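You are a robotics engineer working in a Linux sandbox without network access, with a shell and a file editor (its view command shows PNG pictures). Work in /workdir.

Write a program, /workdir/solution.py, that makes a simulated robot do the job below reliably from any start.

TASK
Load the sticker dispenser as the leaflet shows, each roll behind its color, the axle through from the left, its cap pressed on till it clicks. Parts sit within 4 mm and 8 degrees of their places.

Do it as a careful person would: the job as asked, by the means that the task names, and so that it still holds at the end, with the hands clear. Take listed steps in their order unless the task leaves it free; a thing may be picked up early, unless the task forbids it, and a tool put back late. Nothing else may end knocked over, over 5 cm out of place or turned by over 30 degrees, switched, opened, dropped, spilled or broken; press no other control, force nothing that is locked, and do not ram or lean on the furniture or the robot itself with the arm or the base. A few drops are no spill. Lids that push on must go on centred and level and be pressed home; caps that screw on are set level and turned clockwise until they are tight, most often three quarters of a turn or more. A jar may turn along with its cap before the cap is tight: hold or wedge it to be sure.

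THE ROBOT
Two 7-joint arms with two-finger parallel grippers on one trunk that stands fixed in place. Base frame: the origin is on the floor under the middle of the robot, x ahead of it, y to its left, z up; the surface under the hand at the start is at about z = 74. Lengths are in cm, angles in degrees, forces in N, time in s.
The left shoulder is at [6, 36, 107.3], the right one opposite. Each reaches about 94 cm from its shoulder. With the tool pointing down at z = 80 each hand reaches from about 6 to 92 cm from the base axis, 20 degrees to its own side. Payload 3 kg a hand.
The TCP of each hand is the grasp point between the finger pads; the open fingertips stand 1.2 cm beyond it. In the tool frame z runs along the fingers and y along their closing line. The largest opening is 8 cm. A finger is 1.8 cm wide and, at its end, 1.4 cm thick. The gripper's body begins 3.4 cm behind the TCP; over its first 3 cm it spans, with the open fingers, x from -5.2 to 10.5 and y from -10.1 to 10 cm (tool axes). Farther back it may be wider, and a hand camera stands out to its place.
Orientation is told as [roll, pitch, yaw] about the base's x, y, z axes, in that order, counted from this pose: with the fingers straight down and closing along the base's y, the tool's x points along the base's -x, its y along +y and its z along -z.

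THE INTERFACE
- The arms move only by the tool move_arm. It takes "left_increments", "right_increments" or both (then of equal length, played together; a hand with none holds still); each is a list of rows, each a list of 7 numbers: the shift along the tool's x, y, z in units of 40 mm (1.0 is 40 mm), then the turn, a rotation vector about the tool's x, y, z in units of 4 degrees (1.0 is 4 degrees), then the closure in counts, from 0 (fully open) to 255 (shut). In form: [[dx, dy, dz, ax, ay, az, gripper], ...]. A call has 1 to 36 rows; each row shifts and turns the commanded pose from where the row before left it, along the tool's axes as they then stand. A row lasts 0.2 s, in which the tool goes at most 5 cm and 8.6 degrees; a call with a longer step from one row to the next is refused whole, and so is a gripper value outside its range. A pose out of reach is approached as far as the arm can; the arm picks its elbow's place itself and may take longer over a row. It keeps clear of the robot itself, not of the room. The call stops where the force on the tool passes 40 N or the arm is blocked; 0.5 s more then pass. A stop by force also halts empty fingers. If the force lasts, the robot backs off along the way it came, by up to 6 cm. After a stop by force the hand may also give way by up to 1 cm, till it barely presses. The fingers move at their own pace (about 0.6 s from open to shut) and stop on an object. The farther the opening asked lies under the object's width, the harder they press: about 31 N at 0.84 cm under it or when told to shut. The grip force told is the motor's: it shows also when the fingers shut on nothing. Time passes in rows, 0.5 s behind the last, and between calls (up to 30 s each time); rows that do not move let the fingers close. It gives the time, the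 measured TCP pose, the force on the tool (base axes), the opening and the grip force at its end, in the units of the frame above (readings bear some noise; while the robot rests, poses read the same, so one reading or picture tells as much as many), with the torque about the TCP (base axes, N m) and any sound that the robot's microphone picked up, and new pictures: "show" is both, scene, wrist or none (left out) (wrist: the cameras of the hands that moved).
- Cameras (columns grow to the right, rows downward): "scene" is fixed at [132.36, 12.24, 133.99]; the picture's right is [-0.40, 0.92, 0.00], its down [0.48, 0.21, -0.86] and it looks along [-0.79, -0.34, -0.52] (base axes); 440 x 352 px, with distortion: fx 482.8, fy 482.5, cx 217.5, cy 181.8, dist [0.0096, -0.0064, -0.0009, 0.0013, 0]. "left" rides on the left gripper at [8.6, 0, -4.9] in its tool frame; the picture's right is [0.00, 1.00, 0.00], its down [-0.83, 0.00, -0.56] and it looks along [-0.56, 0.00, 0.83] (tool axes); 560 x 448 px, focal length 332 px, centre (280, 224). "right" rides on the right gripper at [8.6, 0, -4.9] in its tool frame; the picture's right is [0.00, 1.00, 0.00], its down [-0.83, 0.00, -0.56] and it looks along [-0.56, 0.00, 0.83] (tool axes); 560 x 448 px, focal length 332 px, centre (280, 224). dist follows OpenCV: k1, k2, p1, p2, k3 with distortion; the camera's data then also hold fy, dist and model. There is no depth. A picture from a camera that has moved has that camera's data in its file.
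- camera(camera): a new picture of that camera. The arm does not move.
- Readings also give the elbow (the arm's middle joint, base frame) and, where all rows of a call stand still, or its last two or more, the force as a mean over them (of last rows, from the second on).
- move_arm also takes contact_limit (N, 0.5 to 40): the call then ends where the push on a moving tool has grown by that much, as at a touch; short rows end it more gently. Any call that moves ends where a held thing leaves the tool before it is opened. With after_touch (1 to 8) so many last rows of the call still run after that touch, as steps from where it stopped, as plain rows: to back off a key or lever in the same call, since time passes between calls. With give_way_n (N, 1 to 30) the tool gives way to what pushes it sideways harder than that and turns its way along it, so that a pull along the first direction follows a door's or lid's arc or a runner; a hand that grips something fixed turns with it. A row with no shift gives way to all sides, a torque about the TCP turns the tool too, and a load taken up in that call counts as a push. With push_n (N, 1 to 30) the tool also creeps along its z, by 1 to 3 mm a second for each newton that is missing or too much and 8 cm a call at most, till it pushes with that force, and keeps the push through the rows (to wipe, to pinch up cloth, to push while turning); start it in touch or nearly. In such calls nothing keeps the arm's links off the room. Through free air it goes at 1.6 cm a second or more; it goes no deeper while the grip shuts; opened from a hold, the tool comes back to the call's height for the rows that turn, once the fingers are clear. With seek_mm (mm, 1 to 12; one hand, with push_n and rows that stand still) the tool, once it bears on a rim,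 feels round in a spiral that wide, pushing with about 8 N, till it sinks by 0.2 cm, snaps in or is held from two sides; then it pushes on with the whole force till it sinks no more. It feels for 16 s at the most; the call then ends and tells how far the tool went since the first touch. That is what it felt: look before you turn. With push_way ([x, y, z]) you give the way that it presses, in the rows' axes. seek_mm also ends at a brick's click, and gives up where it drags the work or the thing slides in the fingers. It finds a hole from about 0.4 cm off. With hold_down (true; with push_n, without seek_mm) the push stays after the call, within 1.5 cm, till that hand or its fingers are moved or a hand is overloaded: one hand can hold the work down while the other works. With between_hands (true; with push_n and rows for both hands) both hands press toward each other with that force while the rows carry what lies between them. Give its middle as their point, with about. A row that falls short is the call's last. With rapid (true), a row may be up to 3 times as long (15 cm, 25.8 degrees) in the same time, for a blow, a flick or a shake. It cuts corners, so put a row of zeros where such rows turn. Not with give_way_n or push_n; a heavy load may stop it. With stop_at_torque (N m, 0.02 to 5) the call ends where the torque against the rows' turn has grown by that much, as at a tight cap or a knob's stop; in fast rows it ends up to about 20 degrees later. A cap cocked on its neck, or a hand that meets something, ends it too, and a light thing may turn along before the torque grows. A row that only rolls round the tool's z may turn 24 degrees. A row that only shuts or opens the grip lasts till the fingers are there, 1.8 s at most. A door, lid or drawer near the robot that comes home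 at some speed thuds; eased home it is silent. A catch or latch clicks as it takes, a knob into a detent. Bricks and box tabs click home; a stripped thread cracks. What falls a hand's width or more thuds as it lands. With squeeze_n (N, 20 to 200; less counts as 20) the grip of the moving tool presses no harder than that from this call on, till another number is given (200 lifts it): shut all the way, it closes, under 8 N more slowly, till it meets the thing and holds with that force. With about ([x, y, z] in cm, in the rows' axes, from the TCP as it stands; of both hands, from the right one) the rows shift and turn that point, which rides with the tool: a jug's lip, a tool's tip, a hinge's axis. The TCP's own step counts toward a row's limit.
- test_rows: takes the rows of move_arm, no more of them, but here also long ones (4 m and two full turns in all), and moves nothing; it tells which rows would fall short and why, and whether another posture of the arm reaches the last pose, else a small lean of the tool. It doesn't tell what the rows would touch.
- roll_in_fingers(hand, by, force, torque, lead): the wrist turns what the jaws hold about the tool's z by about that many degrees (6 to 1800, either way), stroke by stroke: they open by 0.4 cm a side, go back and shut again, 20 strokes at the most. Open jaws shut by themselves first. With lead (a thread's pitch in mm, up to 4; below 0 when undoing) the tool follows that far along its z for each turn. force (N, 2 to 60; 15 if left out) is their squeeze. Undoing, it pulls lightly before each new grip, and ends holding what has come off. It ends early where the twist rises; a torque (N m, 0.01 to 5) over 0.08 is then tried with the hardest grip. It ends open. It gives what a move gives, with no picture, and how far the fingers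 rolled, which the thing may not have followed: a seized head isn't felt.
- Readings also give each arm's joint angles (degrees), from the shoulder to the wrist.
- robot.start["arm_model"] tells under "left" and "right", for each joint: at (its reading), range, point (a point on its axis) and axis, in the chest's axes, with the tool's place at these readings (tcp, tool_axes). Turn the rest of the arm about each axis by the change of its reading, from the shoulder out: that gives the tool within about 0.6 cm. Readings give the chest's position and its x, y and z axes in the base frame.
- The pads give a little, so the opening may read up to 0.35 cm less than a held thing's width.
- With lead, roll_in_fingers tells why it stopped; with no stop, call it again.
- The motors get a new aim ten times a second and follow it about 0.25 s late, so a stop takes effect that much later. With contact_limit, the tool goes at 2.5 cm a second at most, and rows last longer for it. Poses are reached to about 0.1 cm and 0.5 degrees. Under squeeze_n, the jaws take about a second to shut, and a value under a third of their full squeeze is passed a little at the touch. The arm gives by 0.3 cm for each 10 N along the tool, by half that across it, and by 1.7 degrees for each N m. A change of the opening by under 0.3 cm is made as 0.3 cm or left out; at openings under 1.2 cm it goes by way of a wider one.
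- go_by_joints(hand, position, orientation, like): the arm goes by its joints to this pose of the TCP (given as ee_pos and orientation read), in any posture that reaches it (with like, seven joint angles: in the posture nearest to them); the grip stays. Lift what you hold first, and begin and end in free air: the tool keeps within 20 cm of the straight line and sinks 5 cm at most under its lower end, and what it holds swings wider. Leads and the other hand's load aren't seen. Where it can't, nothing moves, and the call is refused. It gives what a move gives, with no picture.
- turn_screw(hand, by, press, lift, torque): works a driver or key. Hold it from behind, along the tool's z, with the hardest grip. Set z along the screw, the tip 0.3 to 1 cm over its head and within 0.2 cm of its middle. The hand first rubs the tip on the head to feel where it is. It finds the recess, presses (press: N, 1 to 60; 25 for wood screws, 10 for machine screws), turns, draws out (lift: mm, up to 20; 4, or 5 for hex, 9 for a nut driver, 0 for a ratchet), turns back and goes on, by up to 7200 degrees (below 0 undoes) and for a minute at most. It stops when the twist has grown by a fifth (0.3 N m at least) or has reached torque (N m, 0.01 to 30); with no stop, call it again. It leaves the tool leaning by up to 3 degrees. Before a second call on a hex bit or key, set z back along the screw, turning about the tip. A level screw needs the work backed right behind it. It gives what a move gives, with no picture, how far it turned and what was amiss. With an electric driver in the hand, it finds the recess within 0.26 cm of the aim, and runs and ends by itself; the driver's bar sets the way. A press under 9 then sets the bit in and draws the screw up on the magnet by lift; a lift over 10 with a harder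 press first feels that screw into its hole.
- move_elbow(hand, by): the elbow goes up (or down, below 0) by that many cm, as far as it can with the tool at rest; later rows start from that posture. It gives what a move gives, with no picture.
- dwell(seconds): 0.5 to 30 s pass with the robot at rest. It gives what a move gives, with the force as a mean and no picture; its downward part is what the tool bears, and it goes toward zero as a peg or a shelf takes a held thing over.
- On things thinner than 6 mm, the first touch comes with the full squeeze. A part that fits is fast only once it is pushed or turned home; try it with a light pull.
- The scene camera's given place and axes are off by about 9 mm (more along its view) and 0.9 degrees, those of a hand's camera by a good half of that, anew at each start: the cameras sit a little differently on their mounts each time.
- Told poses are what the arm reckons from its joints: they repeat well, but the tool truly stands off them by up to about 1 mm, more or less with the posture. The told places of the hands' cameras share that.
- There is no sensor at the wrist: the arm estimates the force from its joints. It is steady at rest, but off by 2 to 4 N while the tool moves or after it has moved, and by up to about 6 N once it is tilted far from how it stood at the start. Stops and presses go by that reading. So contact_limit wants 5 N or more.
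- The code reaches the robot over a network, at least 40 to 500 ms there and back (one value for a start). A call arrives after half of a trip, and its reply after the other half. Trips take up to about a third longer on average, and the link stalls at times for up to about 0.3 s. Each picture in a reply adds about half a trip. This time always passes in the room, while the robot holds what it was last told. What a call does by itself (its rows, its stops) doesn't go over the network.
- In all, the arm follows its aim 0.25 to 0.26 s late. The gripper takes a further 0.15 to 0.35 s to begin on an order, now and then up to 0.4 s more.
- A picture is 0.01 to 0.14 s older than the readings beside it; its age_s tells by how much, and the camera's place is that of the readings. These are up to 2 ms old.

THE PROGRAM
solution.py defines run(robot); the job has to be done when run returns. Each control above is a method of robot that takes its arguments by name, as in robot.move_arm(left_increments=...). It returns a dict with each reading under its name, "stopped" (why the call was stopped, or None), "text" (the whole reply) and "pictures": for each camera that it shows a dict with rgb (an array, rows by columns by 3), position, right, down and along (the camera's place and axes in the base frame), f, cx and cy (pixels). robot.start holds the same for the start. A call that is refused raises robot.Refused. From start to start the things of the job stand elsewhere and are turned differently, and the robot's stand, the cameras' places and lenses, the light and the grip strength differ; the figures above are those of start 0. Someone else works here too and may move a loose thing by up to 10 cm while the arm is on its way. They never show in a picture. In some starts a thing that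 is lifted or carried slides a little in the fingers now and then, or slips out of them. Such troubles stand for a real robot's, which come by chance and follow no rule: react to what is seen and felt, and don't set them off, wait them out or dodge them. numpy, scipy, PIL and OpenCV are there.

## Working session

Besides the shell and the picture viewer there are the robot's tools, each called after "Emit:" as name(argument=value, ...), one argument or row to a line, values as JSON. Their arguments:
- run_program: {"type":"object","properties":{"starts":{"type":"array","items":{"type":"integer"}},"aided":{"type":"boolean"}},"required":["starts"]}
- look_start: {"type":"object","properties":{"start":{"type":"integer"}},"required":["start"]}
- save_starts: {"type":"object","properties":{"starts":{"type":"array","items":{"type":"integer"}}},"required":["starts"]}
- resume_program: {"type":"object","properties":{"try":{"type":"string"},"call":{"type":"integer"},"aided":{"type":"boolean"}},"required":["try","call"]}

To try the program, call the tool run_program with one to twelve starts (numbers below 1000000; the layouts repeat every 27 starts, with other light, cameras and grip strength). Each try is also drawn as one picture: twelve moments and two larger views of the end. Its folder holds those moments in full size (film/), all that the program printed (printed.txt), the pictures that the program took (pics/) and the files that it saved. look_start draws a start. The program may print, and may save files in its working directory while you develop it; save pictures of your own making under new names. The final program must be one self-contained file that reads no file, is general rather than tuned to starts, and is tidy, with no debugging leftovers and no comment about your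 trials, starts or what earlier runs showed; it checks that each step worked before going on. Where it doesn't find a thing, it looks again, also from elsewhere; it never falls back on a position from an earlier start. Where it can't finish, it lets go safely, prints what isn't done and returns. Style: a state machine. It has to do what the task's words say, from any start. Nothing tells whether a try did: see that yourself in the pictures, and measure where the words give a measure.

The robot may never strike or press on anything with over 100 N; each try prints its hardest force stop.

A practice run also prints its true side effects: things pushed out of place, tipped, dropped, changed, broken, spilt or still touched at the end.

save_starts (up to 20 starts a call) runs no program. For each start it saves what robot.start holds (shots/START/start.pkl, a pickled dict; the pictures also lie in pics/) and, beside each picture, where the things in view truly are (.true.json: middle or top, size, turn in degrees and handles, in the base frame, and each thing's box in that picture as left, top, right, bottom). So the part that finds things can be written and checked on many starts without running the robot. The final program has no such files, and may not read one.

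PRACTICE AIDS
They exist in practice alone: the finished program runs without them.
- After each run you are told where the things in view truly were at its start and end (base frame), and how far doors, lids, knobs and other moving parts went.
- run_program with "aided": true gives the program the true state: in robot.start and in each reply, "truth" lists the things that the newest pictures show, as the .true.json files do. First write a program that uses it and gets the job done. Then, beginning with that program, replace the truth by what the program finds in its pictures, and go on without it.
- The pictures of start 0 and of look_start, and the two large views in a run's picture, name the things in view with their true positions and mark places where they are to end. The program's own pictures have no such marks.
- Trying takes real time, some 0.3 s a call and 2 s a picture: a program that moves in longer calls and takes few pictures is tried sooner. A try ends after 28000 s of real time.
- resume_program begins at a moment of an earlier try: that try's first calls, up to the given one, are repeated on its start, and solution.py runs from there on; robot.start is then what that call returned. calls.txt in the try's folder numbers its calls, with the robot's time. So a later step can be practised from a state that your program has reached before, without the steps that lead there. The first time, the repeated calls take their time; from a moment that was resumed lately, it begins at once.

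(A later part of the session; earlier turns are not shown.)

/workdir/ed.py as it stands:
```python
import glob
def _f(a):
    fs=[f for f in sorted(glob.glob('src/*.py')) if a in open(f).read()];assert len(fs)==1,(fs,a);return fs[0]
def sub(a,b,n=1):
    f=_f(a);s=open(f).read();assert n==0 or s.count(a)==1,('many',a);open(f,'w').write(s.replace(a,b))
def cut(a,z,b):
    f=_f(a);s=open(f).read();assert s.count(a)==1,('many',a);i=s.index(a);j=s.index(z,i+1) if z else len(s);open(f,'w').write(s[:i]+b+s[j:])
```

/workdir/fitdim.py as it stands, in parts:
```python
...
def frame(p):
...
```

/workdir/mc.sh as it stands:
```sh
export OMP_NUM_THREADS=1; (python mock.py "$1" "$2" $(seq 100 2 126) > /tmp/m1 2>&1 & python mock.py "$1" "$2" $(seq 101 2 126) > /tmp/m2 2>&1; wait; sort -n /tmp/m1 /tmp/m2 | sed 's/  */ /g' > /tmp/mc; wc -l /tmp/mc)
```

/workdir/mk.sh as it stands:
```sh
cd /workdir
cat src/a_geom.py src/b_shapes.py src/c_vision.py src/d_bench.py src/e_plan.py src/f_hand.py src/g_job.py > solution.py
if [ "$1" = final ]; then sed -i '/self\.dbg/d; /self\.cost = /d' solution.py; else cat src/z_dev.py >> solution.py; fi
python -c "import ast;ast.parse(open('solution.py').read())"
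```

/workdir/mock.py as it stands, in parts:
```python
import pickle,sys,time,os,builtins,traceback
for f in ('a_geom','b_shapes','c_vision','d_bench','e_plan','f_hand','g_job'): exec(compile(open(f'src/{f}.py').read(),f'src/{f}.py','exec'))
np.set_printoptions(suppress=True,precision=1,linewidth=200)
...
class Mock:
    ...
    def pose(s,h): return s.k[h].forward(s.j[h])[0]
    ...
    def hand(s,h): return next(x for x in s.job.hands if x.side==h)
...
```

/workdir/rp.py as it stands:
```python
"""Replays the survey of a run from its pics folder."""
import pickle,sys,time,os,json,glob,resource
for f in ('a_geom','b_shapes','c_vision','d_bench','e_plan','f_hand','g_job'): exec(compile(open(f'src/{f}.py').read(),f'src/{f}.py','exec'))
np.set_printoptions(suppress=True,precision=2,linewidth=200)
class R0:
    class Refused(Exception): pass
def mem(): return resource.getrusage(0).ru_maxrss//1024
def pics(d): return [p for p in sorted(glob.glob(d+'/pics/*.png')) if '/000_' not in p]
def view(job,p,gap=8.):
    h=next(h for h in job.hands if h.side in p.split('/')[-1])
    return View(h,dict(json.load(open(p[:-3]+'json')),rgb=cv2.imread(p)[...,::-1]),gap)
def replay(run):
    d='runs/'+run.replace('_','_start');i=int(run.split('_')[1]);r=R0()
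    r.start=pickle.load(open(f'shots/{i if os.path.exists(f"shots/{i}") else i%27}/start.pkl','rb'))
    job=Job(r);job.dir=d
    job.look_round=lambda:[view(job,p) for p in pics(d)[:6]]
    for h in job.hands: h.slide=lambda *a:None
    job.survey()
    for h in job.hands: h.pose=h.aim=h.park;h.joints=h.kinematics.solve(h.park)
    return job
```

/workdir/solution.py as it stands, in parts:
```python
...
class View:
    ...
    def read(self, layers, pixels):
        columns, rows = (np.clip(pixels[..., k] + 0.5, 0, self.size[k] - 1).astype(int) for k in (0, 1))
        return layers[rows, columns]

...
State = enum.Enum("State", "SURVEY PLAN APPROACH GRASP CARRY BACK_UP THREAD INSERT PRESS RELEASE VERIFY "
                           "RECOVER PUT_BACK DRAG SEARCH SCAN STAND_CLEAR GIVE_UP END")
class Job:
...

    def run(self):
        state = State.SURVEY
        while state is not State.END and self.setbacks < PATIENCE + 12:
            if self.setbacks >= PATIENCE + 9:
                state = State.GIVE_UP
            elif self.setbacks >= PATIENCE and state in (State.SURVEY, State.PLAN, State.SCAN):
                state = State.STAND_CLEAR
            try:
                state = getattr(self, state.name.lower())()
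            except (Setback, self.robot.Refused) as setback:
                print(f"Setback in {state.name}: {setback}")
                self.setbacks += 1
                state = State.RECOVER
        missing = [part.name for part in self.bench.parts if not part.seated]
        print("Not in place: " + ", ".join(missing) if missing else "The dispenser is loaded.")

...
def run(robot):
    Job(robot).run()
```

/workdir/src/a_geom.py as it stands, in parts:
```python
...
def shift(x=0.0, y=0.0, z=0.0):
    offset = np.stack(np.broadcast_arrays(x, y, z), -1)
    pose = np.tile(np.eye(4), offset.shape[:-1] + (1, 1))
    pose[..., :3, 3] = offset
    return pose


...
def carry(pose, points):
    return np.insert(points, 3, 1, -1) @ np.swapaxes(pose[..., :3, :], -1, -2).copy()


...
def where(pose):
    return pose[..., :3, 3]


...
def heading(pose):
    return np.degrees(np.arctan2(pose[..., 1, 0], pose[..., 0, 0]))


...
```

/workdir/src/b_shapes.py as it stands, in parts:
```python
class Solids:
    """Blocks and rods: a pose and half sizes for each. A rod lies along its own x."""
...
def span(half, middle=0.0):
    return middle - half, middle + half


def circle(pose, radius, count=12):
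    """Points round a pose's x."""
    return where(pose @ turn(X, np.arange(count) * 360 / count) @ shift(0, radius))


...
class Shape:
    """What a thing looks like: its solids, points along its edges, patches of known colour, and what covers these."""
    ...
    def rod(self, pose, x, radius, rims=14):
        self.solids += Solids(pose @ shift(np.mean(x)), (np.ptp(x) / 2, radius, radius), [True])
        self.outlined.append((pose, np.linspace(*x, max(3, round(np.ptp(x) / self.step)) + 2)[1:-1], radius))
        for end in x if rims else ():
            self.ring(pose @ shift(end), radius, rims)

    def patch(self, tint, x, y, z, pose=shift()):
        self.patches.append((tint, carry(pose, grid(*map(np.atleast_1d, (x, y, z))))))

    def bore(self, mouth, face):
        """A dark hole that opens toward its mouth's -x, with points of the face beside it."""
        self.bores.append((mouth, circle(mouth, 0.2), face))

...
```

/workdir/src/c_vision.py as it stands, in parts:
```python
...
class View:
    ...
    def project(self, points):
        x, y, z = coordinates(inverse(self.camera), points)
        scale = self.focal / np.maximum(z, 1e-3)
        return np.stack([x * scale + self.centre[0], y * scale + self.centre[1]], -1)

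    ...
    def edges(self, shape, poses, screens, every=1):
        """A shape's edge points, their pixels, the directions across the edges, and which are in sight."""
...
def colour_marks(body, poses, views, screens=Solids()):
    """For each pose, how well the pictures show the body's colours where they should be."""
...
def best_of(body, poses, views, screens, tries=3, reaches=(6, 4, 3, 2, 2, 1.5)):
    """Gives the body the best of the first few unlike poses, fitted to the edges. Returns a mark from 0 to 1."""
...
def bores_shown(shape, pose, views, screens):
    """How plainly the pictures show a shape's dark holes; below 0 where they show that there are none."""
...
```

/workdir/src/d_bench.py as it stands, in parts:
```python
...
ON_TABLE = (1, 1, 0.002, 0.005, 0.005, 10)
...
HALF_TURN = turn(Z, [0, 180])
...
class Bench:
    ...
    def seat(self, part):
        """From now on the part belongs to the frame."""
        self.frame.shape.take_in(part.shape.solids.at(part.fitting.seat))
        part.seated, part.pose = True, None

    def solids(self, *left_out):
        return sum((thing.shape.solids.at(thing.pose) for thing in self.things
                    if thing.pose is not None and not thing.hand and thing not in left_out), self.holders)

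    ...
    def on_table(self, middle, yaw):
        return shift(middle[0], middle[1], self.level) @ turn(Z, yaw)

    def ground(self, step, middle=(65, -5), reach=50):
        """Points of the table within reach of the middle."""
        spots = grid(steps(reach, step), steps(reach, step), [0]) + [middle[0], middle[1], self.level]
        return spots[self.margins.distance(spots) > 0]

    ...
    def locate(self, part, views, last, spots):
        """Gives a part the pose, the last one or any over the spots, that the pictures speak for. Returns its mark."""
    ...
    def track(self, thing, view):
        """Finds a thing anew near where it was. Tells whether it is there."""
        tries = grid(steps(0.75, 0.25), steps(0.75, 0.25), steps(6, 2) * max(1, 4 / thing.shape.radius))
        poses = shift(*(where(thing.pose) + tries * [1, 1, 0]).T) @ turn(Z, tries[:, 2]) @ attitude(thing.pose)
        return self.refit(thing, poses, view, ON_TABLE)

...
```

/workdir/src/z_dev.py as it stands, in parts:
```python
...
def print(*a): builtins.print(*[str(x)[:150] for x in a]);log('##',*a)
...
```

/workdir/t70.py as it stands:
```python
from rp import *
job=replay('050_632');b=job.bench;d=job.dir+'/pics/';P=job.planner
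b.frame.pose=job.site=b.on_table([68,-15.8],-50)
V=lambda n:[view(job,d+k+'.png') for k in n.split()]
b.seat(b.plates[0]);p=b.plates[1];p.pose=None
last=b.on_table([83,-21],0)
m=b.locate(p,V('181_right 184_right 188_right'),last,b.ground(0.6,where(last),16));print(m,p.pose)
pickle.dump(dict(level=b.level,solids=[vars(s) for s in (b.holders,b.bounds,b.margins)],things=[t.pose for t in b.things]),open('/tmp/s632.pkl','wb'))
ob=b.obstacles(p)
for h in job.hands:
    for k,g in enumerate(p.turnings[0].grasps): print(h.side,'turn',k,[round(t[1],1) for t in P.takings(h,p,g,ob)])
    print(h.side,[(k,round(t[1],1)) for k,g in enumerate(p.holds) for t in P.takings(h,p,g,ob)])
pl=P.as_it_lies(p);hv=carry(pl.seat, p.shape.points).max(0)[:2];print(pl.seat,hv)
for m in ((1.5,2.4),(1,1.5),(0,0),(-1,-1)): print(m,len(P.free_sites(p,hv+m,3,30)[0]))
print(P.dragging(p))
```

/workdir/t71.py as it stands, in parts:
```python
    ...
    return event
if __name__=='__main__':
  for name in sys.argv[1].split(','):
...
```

```bash
cd /workdir && (python t70.py 2>&1 | tail -8 | cut -c1-200); sh mc.sh none "[0]"; grep -cE "FAIL|CRASH" /tmp/mc; wc -l /tmp/mc
```

```text
       [ -0.  ,   0.  ,  -1.  ,  75.9 ],
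       [  0.  ,   0.  ,   0.  ,   1.  ]]), array([[ -0.5 ,   0.87,   0.  ,  82.14],
       [  0.87,   0.5 ,  -0.  , -21.25],
       [ -0.  ,   0.  ,  -1.  ,  75.9 ],
       [  0.  ,   0.  ,   0.  ,   1.  ]]), array([[ -0.5 ,   0.87,   0.  ,  81.47],
       [  0.87,   0.5 ,  -0.  , -21.25],
       [ -0.  ,   0.  ,  -1.  ,  75.9 ],
       [  0.  ,   0.  ,   0.  ,   1.  ]]))
27 /tmp/mc
0
27 /tmp/mc
```

```bash
cd /workdir && cp -r src old/src_ctx13 && cat > q.py <<'E'
from ed import *
sub('''    def run(self):
        state = State.SURVEY
''','''    def run(self):
        """Whatever goes wrong in a state is a setback. Too many of them without progress end the job."""
        state = State.SURVEY
''')
sub("except (Setback, self.robot.Refused) as setback:","except Exception as setback:")
E
python q.py
# keep crash detection alive in the mock
python - <<'E'
s=open('mock.py').read()
s=s.replace("exec(compile(open(f'src/{f}.py').read(),","exec(compile(open(f'src/{f}.py').read().replace('except Exception as setback','except (Setback, self.robot.Refused) as setback'),")
open('mock.py','w').write(s)
E
sh mk.sh final; awk 'length>120' solution.py; grep -n "dbg\|\.cost =" solution.py; python -m pyflakes solution.py 2>&1 | head; cp solution.py old/solution_051.py; wc -l solution.py
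```

```text
python3.13: No module named pyflakes
2031 solution.py
```

Emit:
run_program(
  starts=[641,642,643,644,645,646,647,648,649,650,651,652],
)

```text
start 641: the program ran to its end; ended at 547 s after 290 calls; force stops 0; side effects: none; picture: runs/051_start641/film.png
truly, at the start (base frame, cm): dispenser frame middle [55.5, -28.2, 77.0], turned 31.0 degrees; green sticker roll middle [29.2, -24.0, 77.7], turned -35.0 degrees; yellow sticker roll middle [41.2, -24.1, 77.7], turned -35.0 degrees; red sticker roll middle [35.2, -24.0, 77.7], turned -34.0 degrees; spacer plate middle [74.5, -16.2, 78.3], turned 180.0 degrees; spacer plate middle [70.0, -16.2, 78.3], turned 180.0 degrees; dispenser axle middle [57.2, -15.5, 76.3], turned -90.0 degrees; guide bar middle [62.7, -4.4, 74.7], turned 37.0 degrees; axle cap middle [53.4, -8.9, 75.0], turned -57.0 degrees; leaflet middle [56.9, -50.1, 87.3], turned 177.0 degrees
truly, at the end (base frame, cm): dispenser frame middle [42.9, -9.9, 77.0], turned -90.0 degrees; green sticker roll middle [44.4, -6.0, 78.4], turned 0.0 degrees; yellow sticker roll middle [44.4, -10.0, 78.4], turned 0.0 degrees; red sticker roll middle [44.3, -13.8, 78.3], turned 0.0 degrees; spacer plate middle [44.3, -11.8, 78.9], turned -90.0 degrees; spacer plate middle [44.3, -7.9, 78.9], turned -90.0 degrees; dispenser axle middle [44.3, -9.7, 78.3], turned 0.0 degrees; guide bar middle [39.5, -9.8, 77.3], turned 90.0 degrees; axle cap middle [44.3, -17.0, 78.3], turned 0.0 degrees
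The dispenser is loaded.

start 642: the program ran to its end; ended at 510 s after 298 calls; force stops 0; side effects: none; picture: runs/051_start642/film.png
truly, at the start (base frame, cm): dispenser frame middle [58.3, -20.4, 77.0], turned 75.0 degrees; green sticker roll middle [32.9, -14.5, 77.7], turned -37.0 degrees; yellow sticker roll middle [44.8, -15.0, 77.7], turned -38.0 degrees; red sticker roll middle [38.9, -14.7, 77.7], turned -36.0 degrees; spacer plate middle [78.4, -8.5, 78.3], turned 177.0 degrees; spacer plate middle [73.9, -8.3, 78.3], turned 177.0 degrees; dispenser axle middle [61.2, -7.1, 76.3], turned -93.0 degrees; guide bar middle [41.8, 2.4, 74.7], turned 87.0 degrees; axle cap middle [49.0, -1.1, 75.0], turned 101.0 degrees; leaflet middle [62.0, -41.6, 87.3], turned 177.0 degrees
truly, at the end (base frame, cm): dispenser frame middle [56.7, -20.5, 77.0], turned -25.0 degrees; green sticker roll middle [53.7, -17.5, 78.3], turned 65.0 degrees; yellow sticker roll middle [57.3, -19.2, 78.3], turned 65.0 degrees; red sticker roll middle [60.8, -20.9, 78.4], turned 65.0 degrees; spacer plate middle [59.1, -20.1, 78.9], turned 155.0 degrees; spacer plate middle [55.5, -18.4, 78.9], turned -25.0 degrees; dispenser axle middle [57.2, -19.2, 78.3], turned 65.0 degrees; guide bar middle [55.3, -23.5, 77.3], turned -25.0 degrees; axle cap middle [63.7, -22.3, 78.3], turned -115.0 degrees
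The dispenser is loaded.

start 643: the program ran to its end; ended at 460 s after 288 calls; force stops 0; side effects: none; picture: runs/051_start643/film.png
truly, at the start (base frame, cm): dispenser frame middle [60.9, -24.8, 77.0], turned 93.0 degrees; green sticker roll middle [35.3, -22.7, 77.7], turned -30.0 degrees; yellow sticker roll middle [47.2, -21.6, 77.7], turned -30.0 degrees; red sticker roll middle [41.3, -22.2, 77.7], turned -29.0 degrees; spacer plate middle [79.6, -10.7, 78.3], turned -175.0 degrees; spacer plate middle [75.2, -11.1, 78.3], turned -175.0 degrees; dispenser axle middle [62.4, -11.6, 76.3], turned -85.0 degrees; guide bar middle [62.8, -2.3, 74.7], turned 22.0 degrees; axle cap middle [46.5, -5.6, 75.0], turned 124.0 degrees; leaflet middle [58.4, -45.4, 87.3], turned -175.0 degrees
truly, at the end (base frame, cm): dispenser frame middle [37.5, -7.2, 77.0], turned -85.0 degrees; green sticker roll middle [38.6, -3.0, 78.3], turned 5.0 degrees; yellow sticker roll middle [39.0, -7.0, 78.3], turned 5.0 degrees; red sticker roll middle [39.3, -10.9, 78.3], turned 5.0 degrees; spacer plate middle [39.1, -9.0, 78.9], turned 95.0 degrees; spacer plate middle [38.7, -5.1, 78.9], turned -85.0 degrees; dispenser axle middle [38.9, -6.9, 78.3], turned 5.0 degrees; guide bar middle [34.1, -7.5, 77.3], turned -85.0 degrees; axle cap middle [39.5, -14.2, 78.3], turned -175.0 degrees
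The dispenser is loaded.

start 644: the program ran to its end; ended at 501 s after 289 calls; force stops 0; side effects: none; picture: runs/051_start644/film.png
truly, at the start (base frame, cm): dispenser frame middle [62.9, -20.4, 77.0], turned -153.0 degrees; green sticker roll middle [33.2, -15.9, 77.7], turned -34.0 degrees; yellow sticker roll middle [45.2, -15.6, 77.7], turned -34.0 degrees; red sticker roll middle [39.2, -15.8, 77.7], turned -33.0 degrees; spacer plate middle [78.3, -7.0, 78.3], turned -179.0 degrees; spacer plate middle [73.8, -7.1, 78.3], turned -179.0 degrees; dispenser axle middle [61.0, -6.7, 76.3], turned -89.0 degrees; guide bar middle [56.6, 2.0, 74.7], turned -165.0 degrees; axle cap middle [46.1, -5.4, 75.0], turned 140.0 degrees; leaflet middle [64.1, -39.9, 87.3], turned -179.0 degrees
truly, at the end (base frame, cm): dispenser frame middle [57.4, -19.0, 77.0], turned -25.0 degrees; green sticker roll middle [54.3, -16.0, 78.3], turned 65.0 degrees; yellow sticker roll middle [57.9, -17.7, 78.4], turned 65.0 degrees; red sticker roll middle [61.6, -19.4, 78.4], turned 65.0 degrees; spacer plate middle [59.8, -18.6, 78.9], turned -25.0 degrees; spacer plate middle [56.2, -16.8, 78.9], turned -25.0 degrees; dispenser axle middle [57.9, -17.6, 78.3], turned 65.0 degrees; guide bar middle [56.0, -22.1, 77.3], turned 155.0 degrees; axle cap middle [64.5, -20.7, 78.3], turned -115.0 degrees
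The dispenser is loaded.

start 645: the program ran to its end; ended at 508 s after 275 calls; force stops 0; side effects: none; picture: runs/051_start645/film.png
truly, at the start (base frame, cm): dispenser frame middle [56.1, -27.6, 77.0], turned 87.0 degrees; green sticker roll middle [27.7, -21.3, 77.7], turned -37.0 degrees; yellow sticker roll middle [39.7, -21.8, 77.7], turned -37.0 degrees; red sticker roll middle [33.7, -21.6, 77.7], turned -36.0 degrees; spacer plate middle [73.2, -15.2, 78.3], turned 178.0 degrees; spacer plate middle [68.7, -15.0, 78.3], turned 178.0 degrees; dispenser axle middle [56.0, -13.9, 76.3], turned -92.0 degrees; guide bar middle [54.6, -6.5, 74.7], turned -147.0 degrees; axle cap middle [36.9, -10.7, 75.0], turned -50.0 degrees; leaflet middle [47.8, -48.7, 87.3], turned -180.0 degrees; cherry lip balm middle [99.5, -2.5, 80.6], turned 178.0 degrees
truly, at the end (base frame, cm): dispenser frame middle [52.1, -26.1, 77.0], turned -15.0 degrees; green sticker roll middle [48.8, -23.7, 78.4], turned -105.0 degrees; yellow sticker roll middle [52.5, -24.7, 78.3], turned 75.0 degrees; red sticker roll middle [56.4, -25.8, 78.4], turned -105.0 degrees; spacer plate middle [54.4, -25.2, 78.9], turned 165.0 degrees; spacer plate middle [50.5, -24.2, 78.9], turned 165.0 degrees; dispenser axle middle [52.3, -24.7, 78.3], turned 75.0 degrees; guide bar middle [51.2, -29.4, 77.3], turned 165.0 degrees; axle cap middle [59.3, -26.6, 78.3], turned 75.0 degrees
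The dispenser is loaded.

start 646: the program ran to its end; ended at 544 s after 291 calls; force stops 0; side effects: none; picture: runs/051_start646/film.png
truly, at the start (base frame, cm): dispenser frame middle [63.2, -20.6, 77.0], turned -162.0 degrees; green sticker roll middle [36.4, -15.3, 77.7], turned -38.0 degrees; yellow sticker roll middle [48.4, -15.9, 77.7], turned -38.0 degrees; red sticker roll middle [42.4, -15.6, 77.7], turned -37.0 degrees; spacer plate middle [82.0, -9.8, 78.3], turned 177.0 degrees; spacer plate middle [77.5, -9.5, 78.3], turned 177.0 degrees; dispenser axle middle [64.8, -8.2, 76.3], turned -93.0 degrees; guide bar middle [72.7, 3.8, 74.7], turned -30.0 degrees; axle cap middle [57.8, -1.9, 75.0], turned -97.0 degrees; leaflet middle [52.1, -41.4, 87.3], turned 175.0 degrees
truly, at the end (base frame, cm): dispenser frame middle [49.1, 0.7, 77.0], turned 85.0 degrees; green sticker roll middle [47.4, -3.1, 78.3], turned -5.0 degrees; yellow sticker roll middle [47.6, 0.7, 78.4], turned 175.0 degrees; red sticker roll middle [48.0, 5.0, 78.3], turned 175.0 degrees; spacer plate middle [47.8, 2.8, 78.9], turned 85.0 degrees; spacer plate middle [47.5, -1.1, 78.9], turned -95.0 degrees; dispenser axle middle [47.7, 0.7, 78.3], turned 175.0 degrees; guide bar middle [52.4, 0.5, 77.3], turned -95.0 degrees; axle cap middle [48.3, 7.9, 78.3], turned 175.0 degrees
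The dispenser is loaded.

start 647: the program ran to its end; ended at 988 s after 583 calls; force stops 0; side effects: none; picture: runs/051_start647/film.png
truly, at the start (base frame, cm): dispenser frame middle [81.8, 5.7, 77.0], turned -16.0 degrees; green sticker roll middle [77.3, -22.4, 77.7], turned 53.0 degrees; yellow sticker roll middle [77.8, -10.4, 77.7], turned 53.0 degrees; red sticker roll middle [77.5, -16.4, 77.7], turned 54.0 degrees; spacer plate middle [71.0, 23.1, 78.3], turned -92.0 degrees; spacer plate middle [70.8, 18.6, 78.3], turned -92.0 degrees; dispenser axle middle [69.8, 5.9, 76.3], turned -2.0 degrees; guide bar middle [61.2, -13.4, 74.7], turned -77.0 degrees; axle cap middle [68.5, -14.1, 75.0], turned -125.0 degrees; cherry lip balm middle [58.2, 49.4, 80.6], turned -92.0 degrees; cherry lip balm middle [64.2, 49.2, 80.6], turned -92.0 degrees; apricot lip balm middle [70.2, 48.9, 80.6], turned -92.0 degrees; apricot lip balm middle [76.2, 48.7, 80.6], turned -92.0 degrees; blueberry lip balm middle [82.2, 48.5, 80.6], turned -92.0 degrees; rack post middle [75.4, 57.9, 76.5], turned -92.0 degrees; blueberry lip balm middle [88.2, 48.3, 80.6], turned -92.0 degrees
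truly, at the end (base frame, cm): dispenser frame middle [60.7, 2.5, 77.0], turned -90.0 degrees; green sticker roll middle [62.1, 6.4, 78.3], turned 180.0 degrees; yellow sticker roll middle [62.1, 2.6, 78.3], turned 0.0 degrees; red sticker roll middle [62.0, -1.5, 78.3], turned 0.0 degrees; spacer plate middle [62.0, 0.4, 78.9], turned -91.0 degrees; spacer plate middle [62.0, 4.4, 78.9], turned -91.0 degrees; dispenser axle middle [62.1, 2.7, 78.3], turned 0.0 degrees; guide bar middle [61.2, -13.4, 74.7], turned -77.0 degrees; axle cap middle [67.6, -19.1, 75.1], turned -120.0 degrees
Setback in GRASP: stopped in row 6 (right hand): the held thing left the tool; the commanded pose is now the measured one
Setback in GRASP: stopped in row 3 (right hand): the held thing left the tool; the commanded pose is now the measured one
Not in place: cap, guide bar

start 648: the program ran to its end; ended at 678 s after 401 calls; force stops 0; side effects: none; picture: runs/051_start648/film.png
truly, at the start (base frame, cm): dispenser frame middle [57.0, -26.4, 77.0], turned 179.0 degrees; green sticker roll middle [32.0, -19.5, 77.7], turned -41.0 degrees; yellow sticker roll middle [44.0, -20.7, 77.7], turned -41.0 degrees; red sticker roll middle [38.0, -20.1, 77.7], turned -40.0 degrees; spacer plate middle [77.9, -16.1, 78.3], turned 174.0 degrees; spacer plate middle [73.4, -15.6, 78.3], turned 174.0 degrees; dispenser axle middle [60.7, -13.7, 76.3], turned -96.0 degrees; guide bar middle [88.0, -30.3, 74.7], turned 149.0 degrees; axle cap middle [55.7, -3.2, 75.0], turned 83.0 degrees; leaflet middle [47.8, -45.4, 87.3], turned 178.0 degrees
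truly, at the end (base frame, cm): dispenser frame middle [45.3, -5.9, 77.0], turned 82.0 degrees; green sticker roll middle [43.3, -9.7, 78.4], turned -8.0 degrees; yellow sticker roll middle [43.9, -5.7, 78.3], turned 172.0 degrees; red sticker roll middle [44.4, -1.9, 78.4], turned 172.0 degrees; spacer plate middle [44.2, -3.8, 78.9], turned -98.0 degrees; spacer plate middle [43.6, -7.7, 78.9], turned -98.0 degrees; dispenser axle middle [43.9, -5.9, 78.3], turned 172.0 degrees; guide bar middle [48.6, -6.4, 77.3], turned 82.0 degrees; axle cap middle [44.9, 1.3, 78.3], turned -8.0 degrees
Setback in INSERT: stopped in row 7 (right hand): the held thing left the tool; the commanded pose is now the measured one
Setback in GRASP: stopped in row 4 (right hand): the held thing left the tool; the commanded pose is now the measured one
Setback in GRASP: stopped in row 6 (right hand): the held thing left the tool; the commanded pose is now the measured one
Setback in GRASP: stopped in row 5 (left hand): the held thing left the tool; the commanded pose is now the measured one
The dispenser is loaded.

start 649: the program ran to its end; ended at 574 s after 287 calls; force stops 0; side effects: none; picture: runs/051_start649/film.png
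truly, at the start (base frame, cm): dispenser frame middle [61.1, -15.2, 77.0], turned -8.0 degrees; green sticker roll middle [35.4, -14.5, 77.7], turned -29.0 degrees; yellow sticker roll middle [47.3, -13.2, 77.7], turned -29.0 degrees; red sticker roll middle [41.3, -13.9, 77.7], turned -27.0 degrees; spacer plate middle [79.5, -1.6, 78.3], turned -174.0 degrees; spacer plate middle [75.0, -2.1, 78.3], turned -174.0 degrees; dispenser axle middle [62.2, -2.9, 76.3], turned -84.0 degrees; guide bar middle [80.1, 8.7, 74.7], turned 161.0 degrees; axle cap middle [50.1, -2.5, 75.0], turned 68.0 degrees; leaflet middle [70.0, -37.5, 87.3], turned -172.0 degrees
truly, at the end (base frame, cm): dispenser frame middle [60.9, -17.4, 77.0], turned -16.0 degrees; green sticker roll middle [57.5, -15.0, 78.4], turned -106.0 degrees; yellow sticker roll middle [61.3, -16.1, 78.3], turned 74.0 degrees; red sticker roll middle [65.2, -17.1, 78.4], turned -106.0 degrees; spacer plate middle [63.2, -16.6, 78.9], turned 164.0 degrees; spacer plate middle [59.3, -15.4, 78.9], turned 164.0 degrees; dispenser axle middle [61.1, -16.0, 78.3], turned 74.0 degrees; guide bar middle [59.9, -20.6, 77.3], turned 164.0 degrees; axle cap middle [68.1, -18.0, 78.3], turned -106.0 degrees
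The dispenser is loaded.

start 650: the program ran to its end; ended at 464 s after 291 calls; force stops 0; side effects: none; picture: runs/051_start650/film.png
truly, at the start (base frame, cm): dispenser frame middle [60.1, -23.1, 77.0], turned -7.0 degrees; green sticker roll middle [28.4, -16.7, 77.7], turned -39.0 degrees; yellow sticker roll middle [40.4, -17.5, 77.7], turned -39.0 degrees; red sticker roll middle [34.4, -17.1, 77.7], turned -38.0 degrees; spacer plate middle [74.1, -11.9, 78.3], turned 176.0 degrees; spacer plate middle [69.7, -11.6, 78.3], turned 176.0 degrees; dispenser axle middle [56.9, -10.1, 76.3], turned -94.0 degrees; guide bar middle [62.8, -1.5, 74.7], turned 45.0 degrees; axle cap middle [47.9, -1.4, 75.0], turned 12.0 degrees; leaflet middle [55.8, -41.2, 87.3], turned 174.0 degrees
truly, at the end (base frame, cm): dispenser frame middle [53.4, -20.4, 77.0], turned -20.0 degrees; green sticker roll middle [50.2, -17.7, 78.4], turned 70.0 degrees; yellow sticker roll middle [54.0, -19.0, 78.3], turned 70.0 degrees; red sticker roll middle [57.6, -20.4, 78.3], turned -110.0 degrees; spacer plate middle [55.7, -19.7, 78.9], turned 160.0 degrees; spacer plate middle [52.0, -18.3, 78.9], turned 160.0 degrees; dispenser axle middle [53.7, -19.0, 78.3], turned 70.0 degrees; guide bar middle [52.2, -23.6, 77.3], turned 160.0 degrees; axle cap middle [60.6, -21.5, 78.3], turned 70.0 degrees
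The dispenser is loaded.

start 651: the program ran to its end; ended at 520 s after 302 calls; force stops 0; side effects: none; picture: runs/051_start651/film.png
truly, at the start (base frame, cm): dispenser frame middle [63.8, -25.5, 77.0], turned -168.0 degrees; green sticker roll middle [30.8, -18.8, 77.7], turned -38.0 degrees; yellow sticker roll middle [42.8, -19.5, 77.7], turned -39.0 degrees; red sticker roll middle [36.8, -19.1, 77.7], turned -37.0 degrees; spacer plate middle [76.4, -13.6, 78.3], turned 176.0 degrees; spacer plate middle [72.0, -13.3, 78.3], turned 176.0 degrees; dispenser axle middle [59.2, -11.9, 76.3], turned -94.0 degrees; guide bar middle [65.0, -0.4, 74.7], turned 153.0 degrees; axle cap middle [39.4, -12.6, 75.0], turned 100.0 degrees; leaflet middle [55.7, -46.6, 87.3], turned 177.0 degrees
truly, at the end (base frame, cm): dispenser frame middle [56.7, -24.1, 77.0], turned -45.0 degrees; green sticker roll middle [55.0, -20.4, 78.4], turned -135.0 degrees; yellow sticker roll middle [57.6, -23.0, 78.4], turned 45.0 degrees; red sticker roll middle [60.6, -25.9, 78.3], turned 45.0 degrees; spacer plate middle [59.2, -24.5, 78.9], turned 135.0 degrees; spacer plate middle [56.4, -21.7, 78.9], turned -45.0 degrees; dispenser axle middle [57.6, -23.0, 78.3], turned 45.0 degrees; guide bar middle [54.3, -26.6, 77.3], turned 135.0 degrees; axle cap middle [62.8, -28.2, 78.3], turned -135.0 degrees
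The dispenser is loaded.

start 652: the program ran to its end; ended at 569 s after 352 calls; force stops 0; side effects: none; picture: runs/051_start652/film.png
truly, at the start (base frame, cm): dispenser frame middle [55.5, -35.4, 77.0], turned -19.0 degrees; green sticker roll middle [32.1, -25.9, 77.7], turned -41.0 degrees; yellow sticker roll middle [44.0, -27.3, 77.7], turned -42.0 degrees; red sticker roll middle [38.0, -26.6, 77.7], turned -40.0 degrees; spacer plate middle [77.9, -23.2, 78.3], turned 173.0 degrees; spacer plate middle [73.5, -22.7, 78.3], turned 173.0 degrees; dispenser axle middle [60.8, -20.6, 76.3], turned -97.0 degrees; guide bar middle [76.1, -39.8, 74.7], turned -14.0 degrees; axle cap middle [55.2, -10.9, 75.0], turned 111.0 degrees; leaflet middle [51.2, -54.1, 87.3], turned 175.0 degrees
truly, at the end (base frame, cm): dispenser frame middle [46.0, -11.8, 77.0], turned 104.0 degrees; green sticker roll middle [45.6, -16.1, 78.3], turned 14.0 degrees; yellow sticker roll middle [44.7, -12.3, 78.4], turned 14.0 degrees; red sticker roll middle [43.7, -8.4, 78.3], turned -166.0 degrees; spacer plate middle [44.2, -10.2, 78.9], turned 104.0 degrees; spacer plate middle [45.2, -14.1, 78.9], turned 104.0 degrees; dispenser axle middle [44.7, -12.3, 78.3], turned -166.0 degrees; guide bar middle [49.3, -11.1, 77.3], turned 104.0 degrees; axle cap middle [42.9, -5.3, 78.3], turned 14.0 degrees
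Setback in APPROACH: the frame is not where it should be
Setback in GRASP: stopped in row 4 (left hand): the held thing left the tool; the commanded pose is now the measured one
The dispenser is loaded.
```

```bash
cd /workdir && cat rp.py; cat lg.sh; ls runs/051_start647 runs/051_start647/pics | head -30; ls runs/051_start647/pics | wc -l; cat runs/051_start647/printed.txt
```

```text
"""Replays the survey of a run from its pics folder."""
import pickle,sys,time,os,json,glob,resource
for f in ('a_geom','b_shapes','c_vision','d_bench','e_plan','f_hand','g_job'): exec(compile(open(f'src/{f}.py').read(),f'src/{f}.py','exec'))
np.set_printoptions(suppress=True,precision=2,linewidth=200)
class R0:
    class Refused(Exception): pass
def mem(): return resource.getrusage(0).ru_maxrss//1024
def pics(d): return [p for p in sorted(glob.glob(d+'/pics/*.png')) if '/000_' not in p]
def view(job,p,gap=8.):
    h=next(h for h in job.hands if h.side in p.split('/')[-1])
    return View(h,dict(json.load(open(p[:-3]+'json')),rgb=cv2.imread(p)[...,::-1]),gap)
def replay(run):
    d='runs/'+run.replace('_','_start');i=int(run.split('_')[1]);r=R0()
    r.start=pickle.load(open(f'shots/{i if os.path.exists(f"shots/{i}") else i%27}/start.pkl','rb'))
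    job=Job(r);job.dir=d
    job.look_round=lambda:[view(job,p) for p in pics(d)[:6]]
    for h in job.hands: h.slide=lambda *a:None
    job.survey()
    for h in job.hands: h.pose=h.aim=h.park;h.joints=h.kinematics.solve(h.park)
    return job
for d in runs/$(echo $1 | sed 's/_\([0-9]\)/_start\1/')*/; do echo "== $d"; grep -E "${3:-##|PLANNED|REFUSED|snap|LOCATE|DRAG|limit}" $d/log.txt | sed -E 's/ ?\((left|right) hand\)//; s/ \[[^][]*\[[^][]*\]\]//; s/\(the readings.*//; s/; the commanded.*//; s/Setback in //; s/  */ /g' | cut -c1-${2:-150}; done
runs/051_start647:
calls.txt
film
film.png
pics
printed.txt
solution.py

runs/051_start647/pics:
000_left.json
000_left.png
000_right.json
000_right.png
000_scene.json
000_scene.png
008_right.json
008_right.png
012_right.json
012_right.png
015_right.json
015_right.png
021_left.json
021_left.png
025_left.json
025_left.png
028_left.json
028_left.png
032_left.json
032_left.png
054_left.json
258
Setback in GRASP: stopped in row 6 (right hand): the held thing left the tool; the commanded pose is now the measured one
Setback in GRASP: stopped in row 3 (right hand): the held thing left the tool; the commanded pose is now the measured one
Not in place: cap, guide bar
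```

View /workdir/runs/051_start647/film.png

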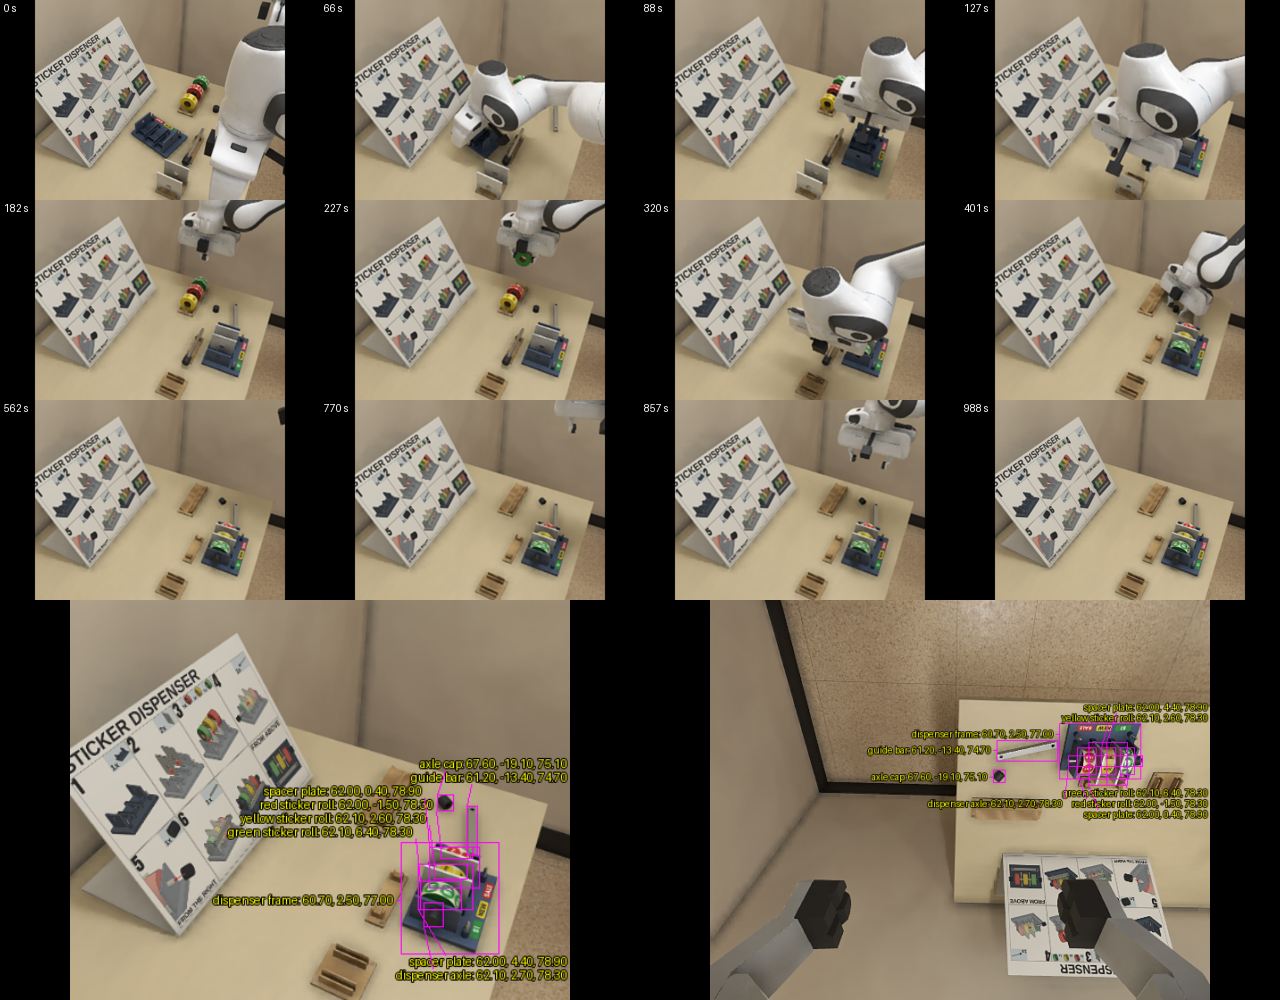

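```bash
cd /workdir && ls runs/051_start647/pics/*.png | sed 's/.*\///; s/.png//' | tr '\n' ' '; echo; grep -n "left the tool\|camera" runs/051_start647/calls.txt | sed -n 28,42p | cut -c1-140; head -3 runs/051_start647/calls.txt | cut -c1-200
```

```text
000_left 000_right 000_scene 008_right 012_right 015_right 021_left 025_left 028_left 032_left 054_left 057_left 069_left 082_left 085_left 102_left 112_left 118_right 135_right 139_right 142_right 146_right 150_right 162_right 174_right 177_right 190_right 202_right 205_right 215_right 224_right 230_left 243_left 267_left 273_right 290_right 293_right 297_right 302_left 308_right 311_right 314_right 319_left 322_left 325_left 331_right 334_right 337_right 340_right 344_right 347_right 350_right 355_left 358_left 361_left 367_right 370_right 373_right 376_right 380_right 383_right 386_right 391_left 394_left 397_left 403_right 406_right 409_right 412_right 415_right 419_right 422_right 427_left 430_left 433_left 439_right 442_right 445_right 448_right 451_right 454_right 457_right 463_left 466_left 469_left 474_right 477_right 480_right 486_left 491_right 494_right 497_right 502_left 505_left 509_left 514_right 517_right 520_right 523_right 526_right 529_right 533_right 538_left 541_left 544_left 549_right 552_right 555_right 561_left 566_right 569_right 572_right 577_left 580_left 583_left 589_right 592_right 595_right 598_right 601_right 604_right 607_right 612_left 615_left 619_left 624_right 627_right 630_right 633_right 
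193:193 312.9 s camera
198:198 321.3 s camera
210:210 338.2 s camera
232:232 382.6 s camera
238:238 393.4 s camera
254:254 416.2 s camera
257:257 420.6 s camera
260:260 424.9 s camera
265:265 435.6 s camera
270:270 447.1 s camera
273:273 450.4 s camera
276:276 454.4 s camera
281:281 461.7 s camera
284:284 464.7 s camera
287:287 468.0 s camera
1 1.2 s move_arm
2 2.7 s move_arm
3 4.5 s go_by_joints
```

```bash
cd /workdir && cat > t73.py <<'E'
from rp import *
job=replay('051_647');B=job.bench
d=job.dir+'/pics/'
B.frame.pose=B.on_table((60.7,2.5),-90)
for p in B.parts[:6]: B.seat(p)
def V(*n): return [view(job,glob.glob(d+'%03d_*.png'%k)[0]) for k in n]
print(B.track(B.frame,V(267)[0]),where(B.frame.pose))
for ns in ((290,293,297,302),(331,334,337,340),(367,370,373,376)):
    vs=V(*ns);last=B.on_table((68,-16),0)@B.cap.rests[0];B.cap.pose=None
    m=B.locate(B.cap,vs,last,B.ground(.6,where(last),16));print(m,B.dbg,where(B.cap.pose),B.cap.pose[:3,0], 'sup',B.cap.support,'col',colour_marks(B.cap,B.cap.pose,vs,B.solids(B.cap)))
    out=[]
    for v in vs:
        c=v.project(where(B.cap.pose)).astype(int);im=(v.rgb[...,::-1]*255).astype(np.uint8)[c[1]-30:c[1]+30,c[0]-30:c[0]+30];im=cv2.resize(im,None,fx=5,fy=5,interpolation=cv2.INTER_CUBIC)
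        _,px,_,seen=v.edges(B.cap.shape,B.cap.pose,Solids())
        for p in px[seen]: cv2.circle(im,tuple(((p-c+30.5)*5).astype(int)),1,(0,255,0),-1)
        out.append(im);print(v.read(v.colours,v.project(carry(B.cap.pose,B.cap.shape.patches[0][1]))).mean(0)-v.hand.table_colour, np.median(v.read(v.colours,v.project(carry(B.cap.pose,B.cap.shape.patches[1][1]))),0)-v.hand.table_colour)
    cv2.imwrite('v/o%d.png'%ns[0],np.hstack(out))
cv2.imwrite('v/o.png',np.vstack([cv2.imread('v/o%d.png'%k) for k in (290,331)]))
E
python t73.py
```

```text
True [60.77  2.56 73.84]
0.37955677820245354 [np.float64(0.32), np.float64(0.03), np.float64(0.31), np.float64(0.35), np.float64(0.31), np.float64(0.38), np.float64(0.15), [np.float64(0.52), np.float64(0.52)]] [ 67.54 -19.1   74.97] [-0.6  -0.78 -0.19] sup 0.1323526425488458 col 0.5418365386311748
[-0.03  0.12 -1.39] [ 0.03  0.03 -0.8 ]
[-0.05  0.14 -1.37] [ 0.01  0.   -0.32]
[-0.03  0.11 -1.49] [ 0.03 -0.04 -0.51]
[-0.06  0.16 -1.26] [ 0.01 -0.02 -0.14]
0.3620609090183978 [np.float64(0.36), np.float64(0.03), np.float64(0.24), np.float64(0.32), np.float64(0.35), np.float64(0.35), np.float64(0.16), [np.float64(0.49), np.float64(0.49)]] [ 67.57 -19.12  74.64] [ 0.79 -0.6   0.16] sup 0.1835449254363313 col 0.5501439368943692
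[-0.03  0.13 -1.39] [ 0.02 -0.04 -0.28]
[-0.05  0.15 -1.24] [-0.    0.01 -0.08]
[-0.03  0.13 -1.43] [ 0.02 -0.03 -0.36]
[-0.02  0.12 -1.52] [ 0.02  0.01 -0.98]
0.3730526673206664 [np.float64(0.37), np.float64(0.03), np.float64(0.29), np.float64(0.33), np.float64(0.34), np.float64(0.35), np.float64(0.17), [np.float64(0.49), np.float64(0.49)]] [ 67.4  -19.09  74.6 ] [0.25 0.18 0.95] sup 0.20720758527829058 col 0.5760710383711656
[-0.03  0.1  -1.43] [ 0.01 -0.03 -0.19]
[-0.05  0.15 -1.27] [-0.    0.01 -0.07]
[-0.04  0.13 -1.39] [ 0.03 -0.02 -0.28]
[-0.03  0.09 -1.48] [ 0.05 -0.08 -0.41]
```

View /workdir/v/o.png

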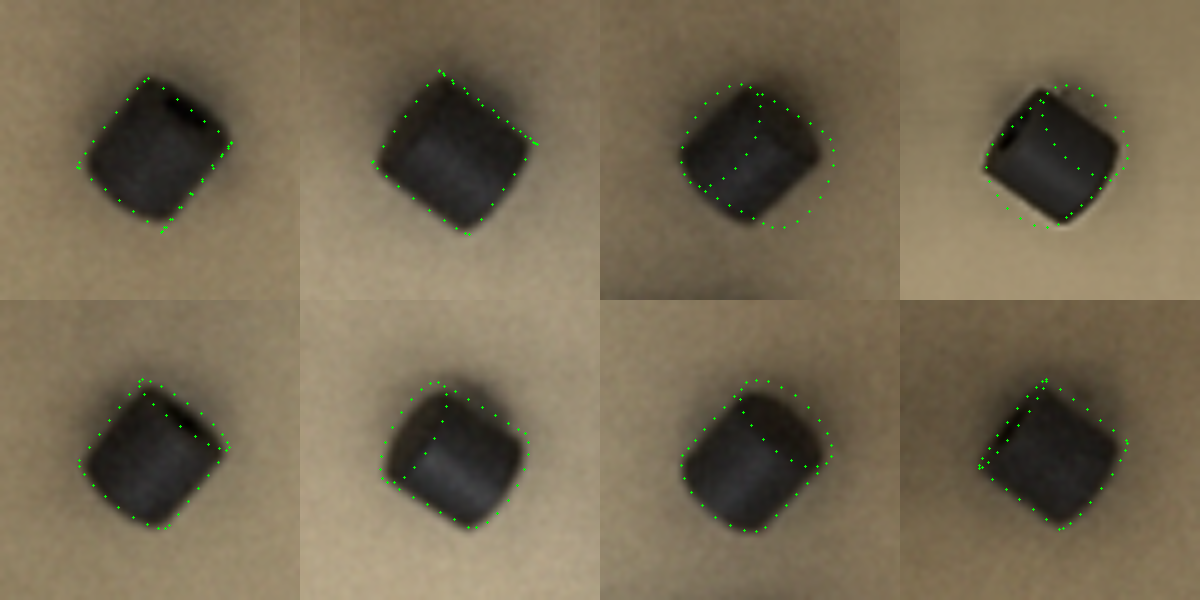

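```bash
cd /workdir && cat > t74.py <<'E'
from rp import *
def capshape(r,l):
    shape = Shape(0.4)
    shape.rod(shift(), span(l), r, rims=20)
    shape.bore(shift(-1), circle(shift(-1), 0.8))
    shape.patch("black", (0, -0.5, 0.5), span(0.5), span(0.5))
    shape.patch("table", 0, span(2), span(2))
    return shape
if __name__=='__main__':
  job=replay('051_647');B=job.bench
  d=job.dir+'/pics/'
  B.frame.pose=B.on_table((60.7,2.5),-90)
  for p in B.parts[:6]: B.seat(p)
  def V(*n): return [view(job,glob.glob(d+'%03d_*.png'%k)[0]) for k in n]
  print(B.level)
  for ns in ((290,293,297,302),(331,334,337,340),(367,370,373,376)):
    vs=V(*ns)
    for r,l in ((1.1,1),(1.05,.95),(1.0,.9)):
        B.cap.shape=capshape(r,l);o=[]
        for P in [B.on_table((67.6,-19.1),y)@B.cap.rests[1] for y in (-30,60,150,240)]+[B.on_table((67.6,-19.1),0)@B.cap.rests[0]@h for h in HALF_TURN]:
            B.cap.slack=ON_TABLE;m=best_of(B.cap,P[None],vs,B.solids(B.cap),1,(8,6,4,3,2,2,1.5))
            o.append('%.2f/%.1f/%d'%(m*1.1,bores_shown(B.cap.shape,B.cap.pose,vs,B.solids(B.cap)),heading(B.cap.pose)))
        print(ns[0],r,*o)
E
python t74.py
```

```text
73.8447026821165
290 1.1 0.32/0.3/-35 0.34/0.0/52 0.32/0.0/144 0.34/-0.3/-127 0.29/0.0/-163 0.29/-1.4/16
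290 1.05 0.41/0.6/-36 0.33/0.0/53 0.41/0.0/143 0.33/-0.3/-126 0.33/0.0/114 0.33/-1.3/-65
290 1.0 0.46/0.8/-37 0.34/0.0/50 0.46/0.0/142 0.34/-0.4/-129 0.34/0.0/129 0.34/-1.4/-51
331 1.1 0.32/0.4/-35 0.30/-0.3/52 0.32/-0.2/144 0.30/-0.2/-127 0.25/0.0/-176 0.25/-1.1/3
331 1.05 0.46/0.7/-37 0.28/-0.2/53 0.46/-0.0/142 0.28/-0.2/-126 0.28/0.0/177 0.28/-1.1/7
331 1.0 0.52/0.7/-37 0.34/-0.0/51 0.52/-0.2/142 0.34/-0.2/-128 0.27/0.0/157 0.27/-1.2/-24
367 1.1 0.31/0.5/-35 0.32/-0.1/52 0.31/-0.2/144 0.32/-0.3/-127 0.29/0.0/176 0.29/-1.0/-2
367 1.05 0.47/0.5/-37 0.28/-0.1/56 0.47/-0.1/142 0.28/-0.2/-123 0.30/0.0/171 0.29/-1.1/-13
367 1.0 0.55/0.5/-38 0.31/0.0/51 0.55/-0.2/141 0.31/-0.2/-128 0.27/0.0/160 0.27/-1.1/-19
```

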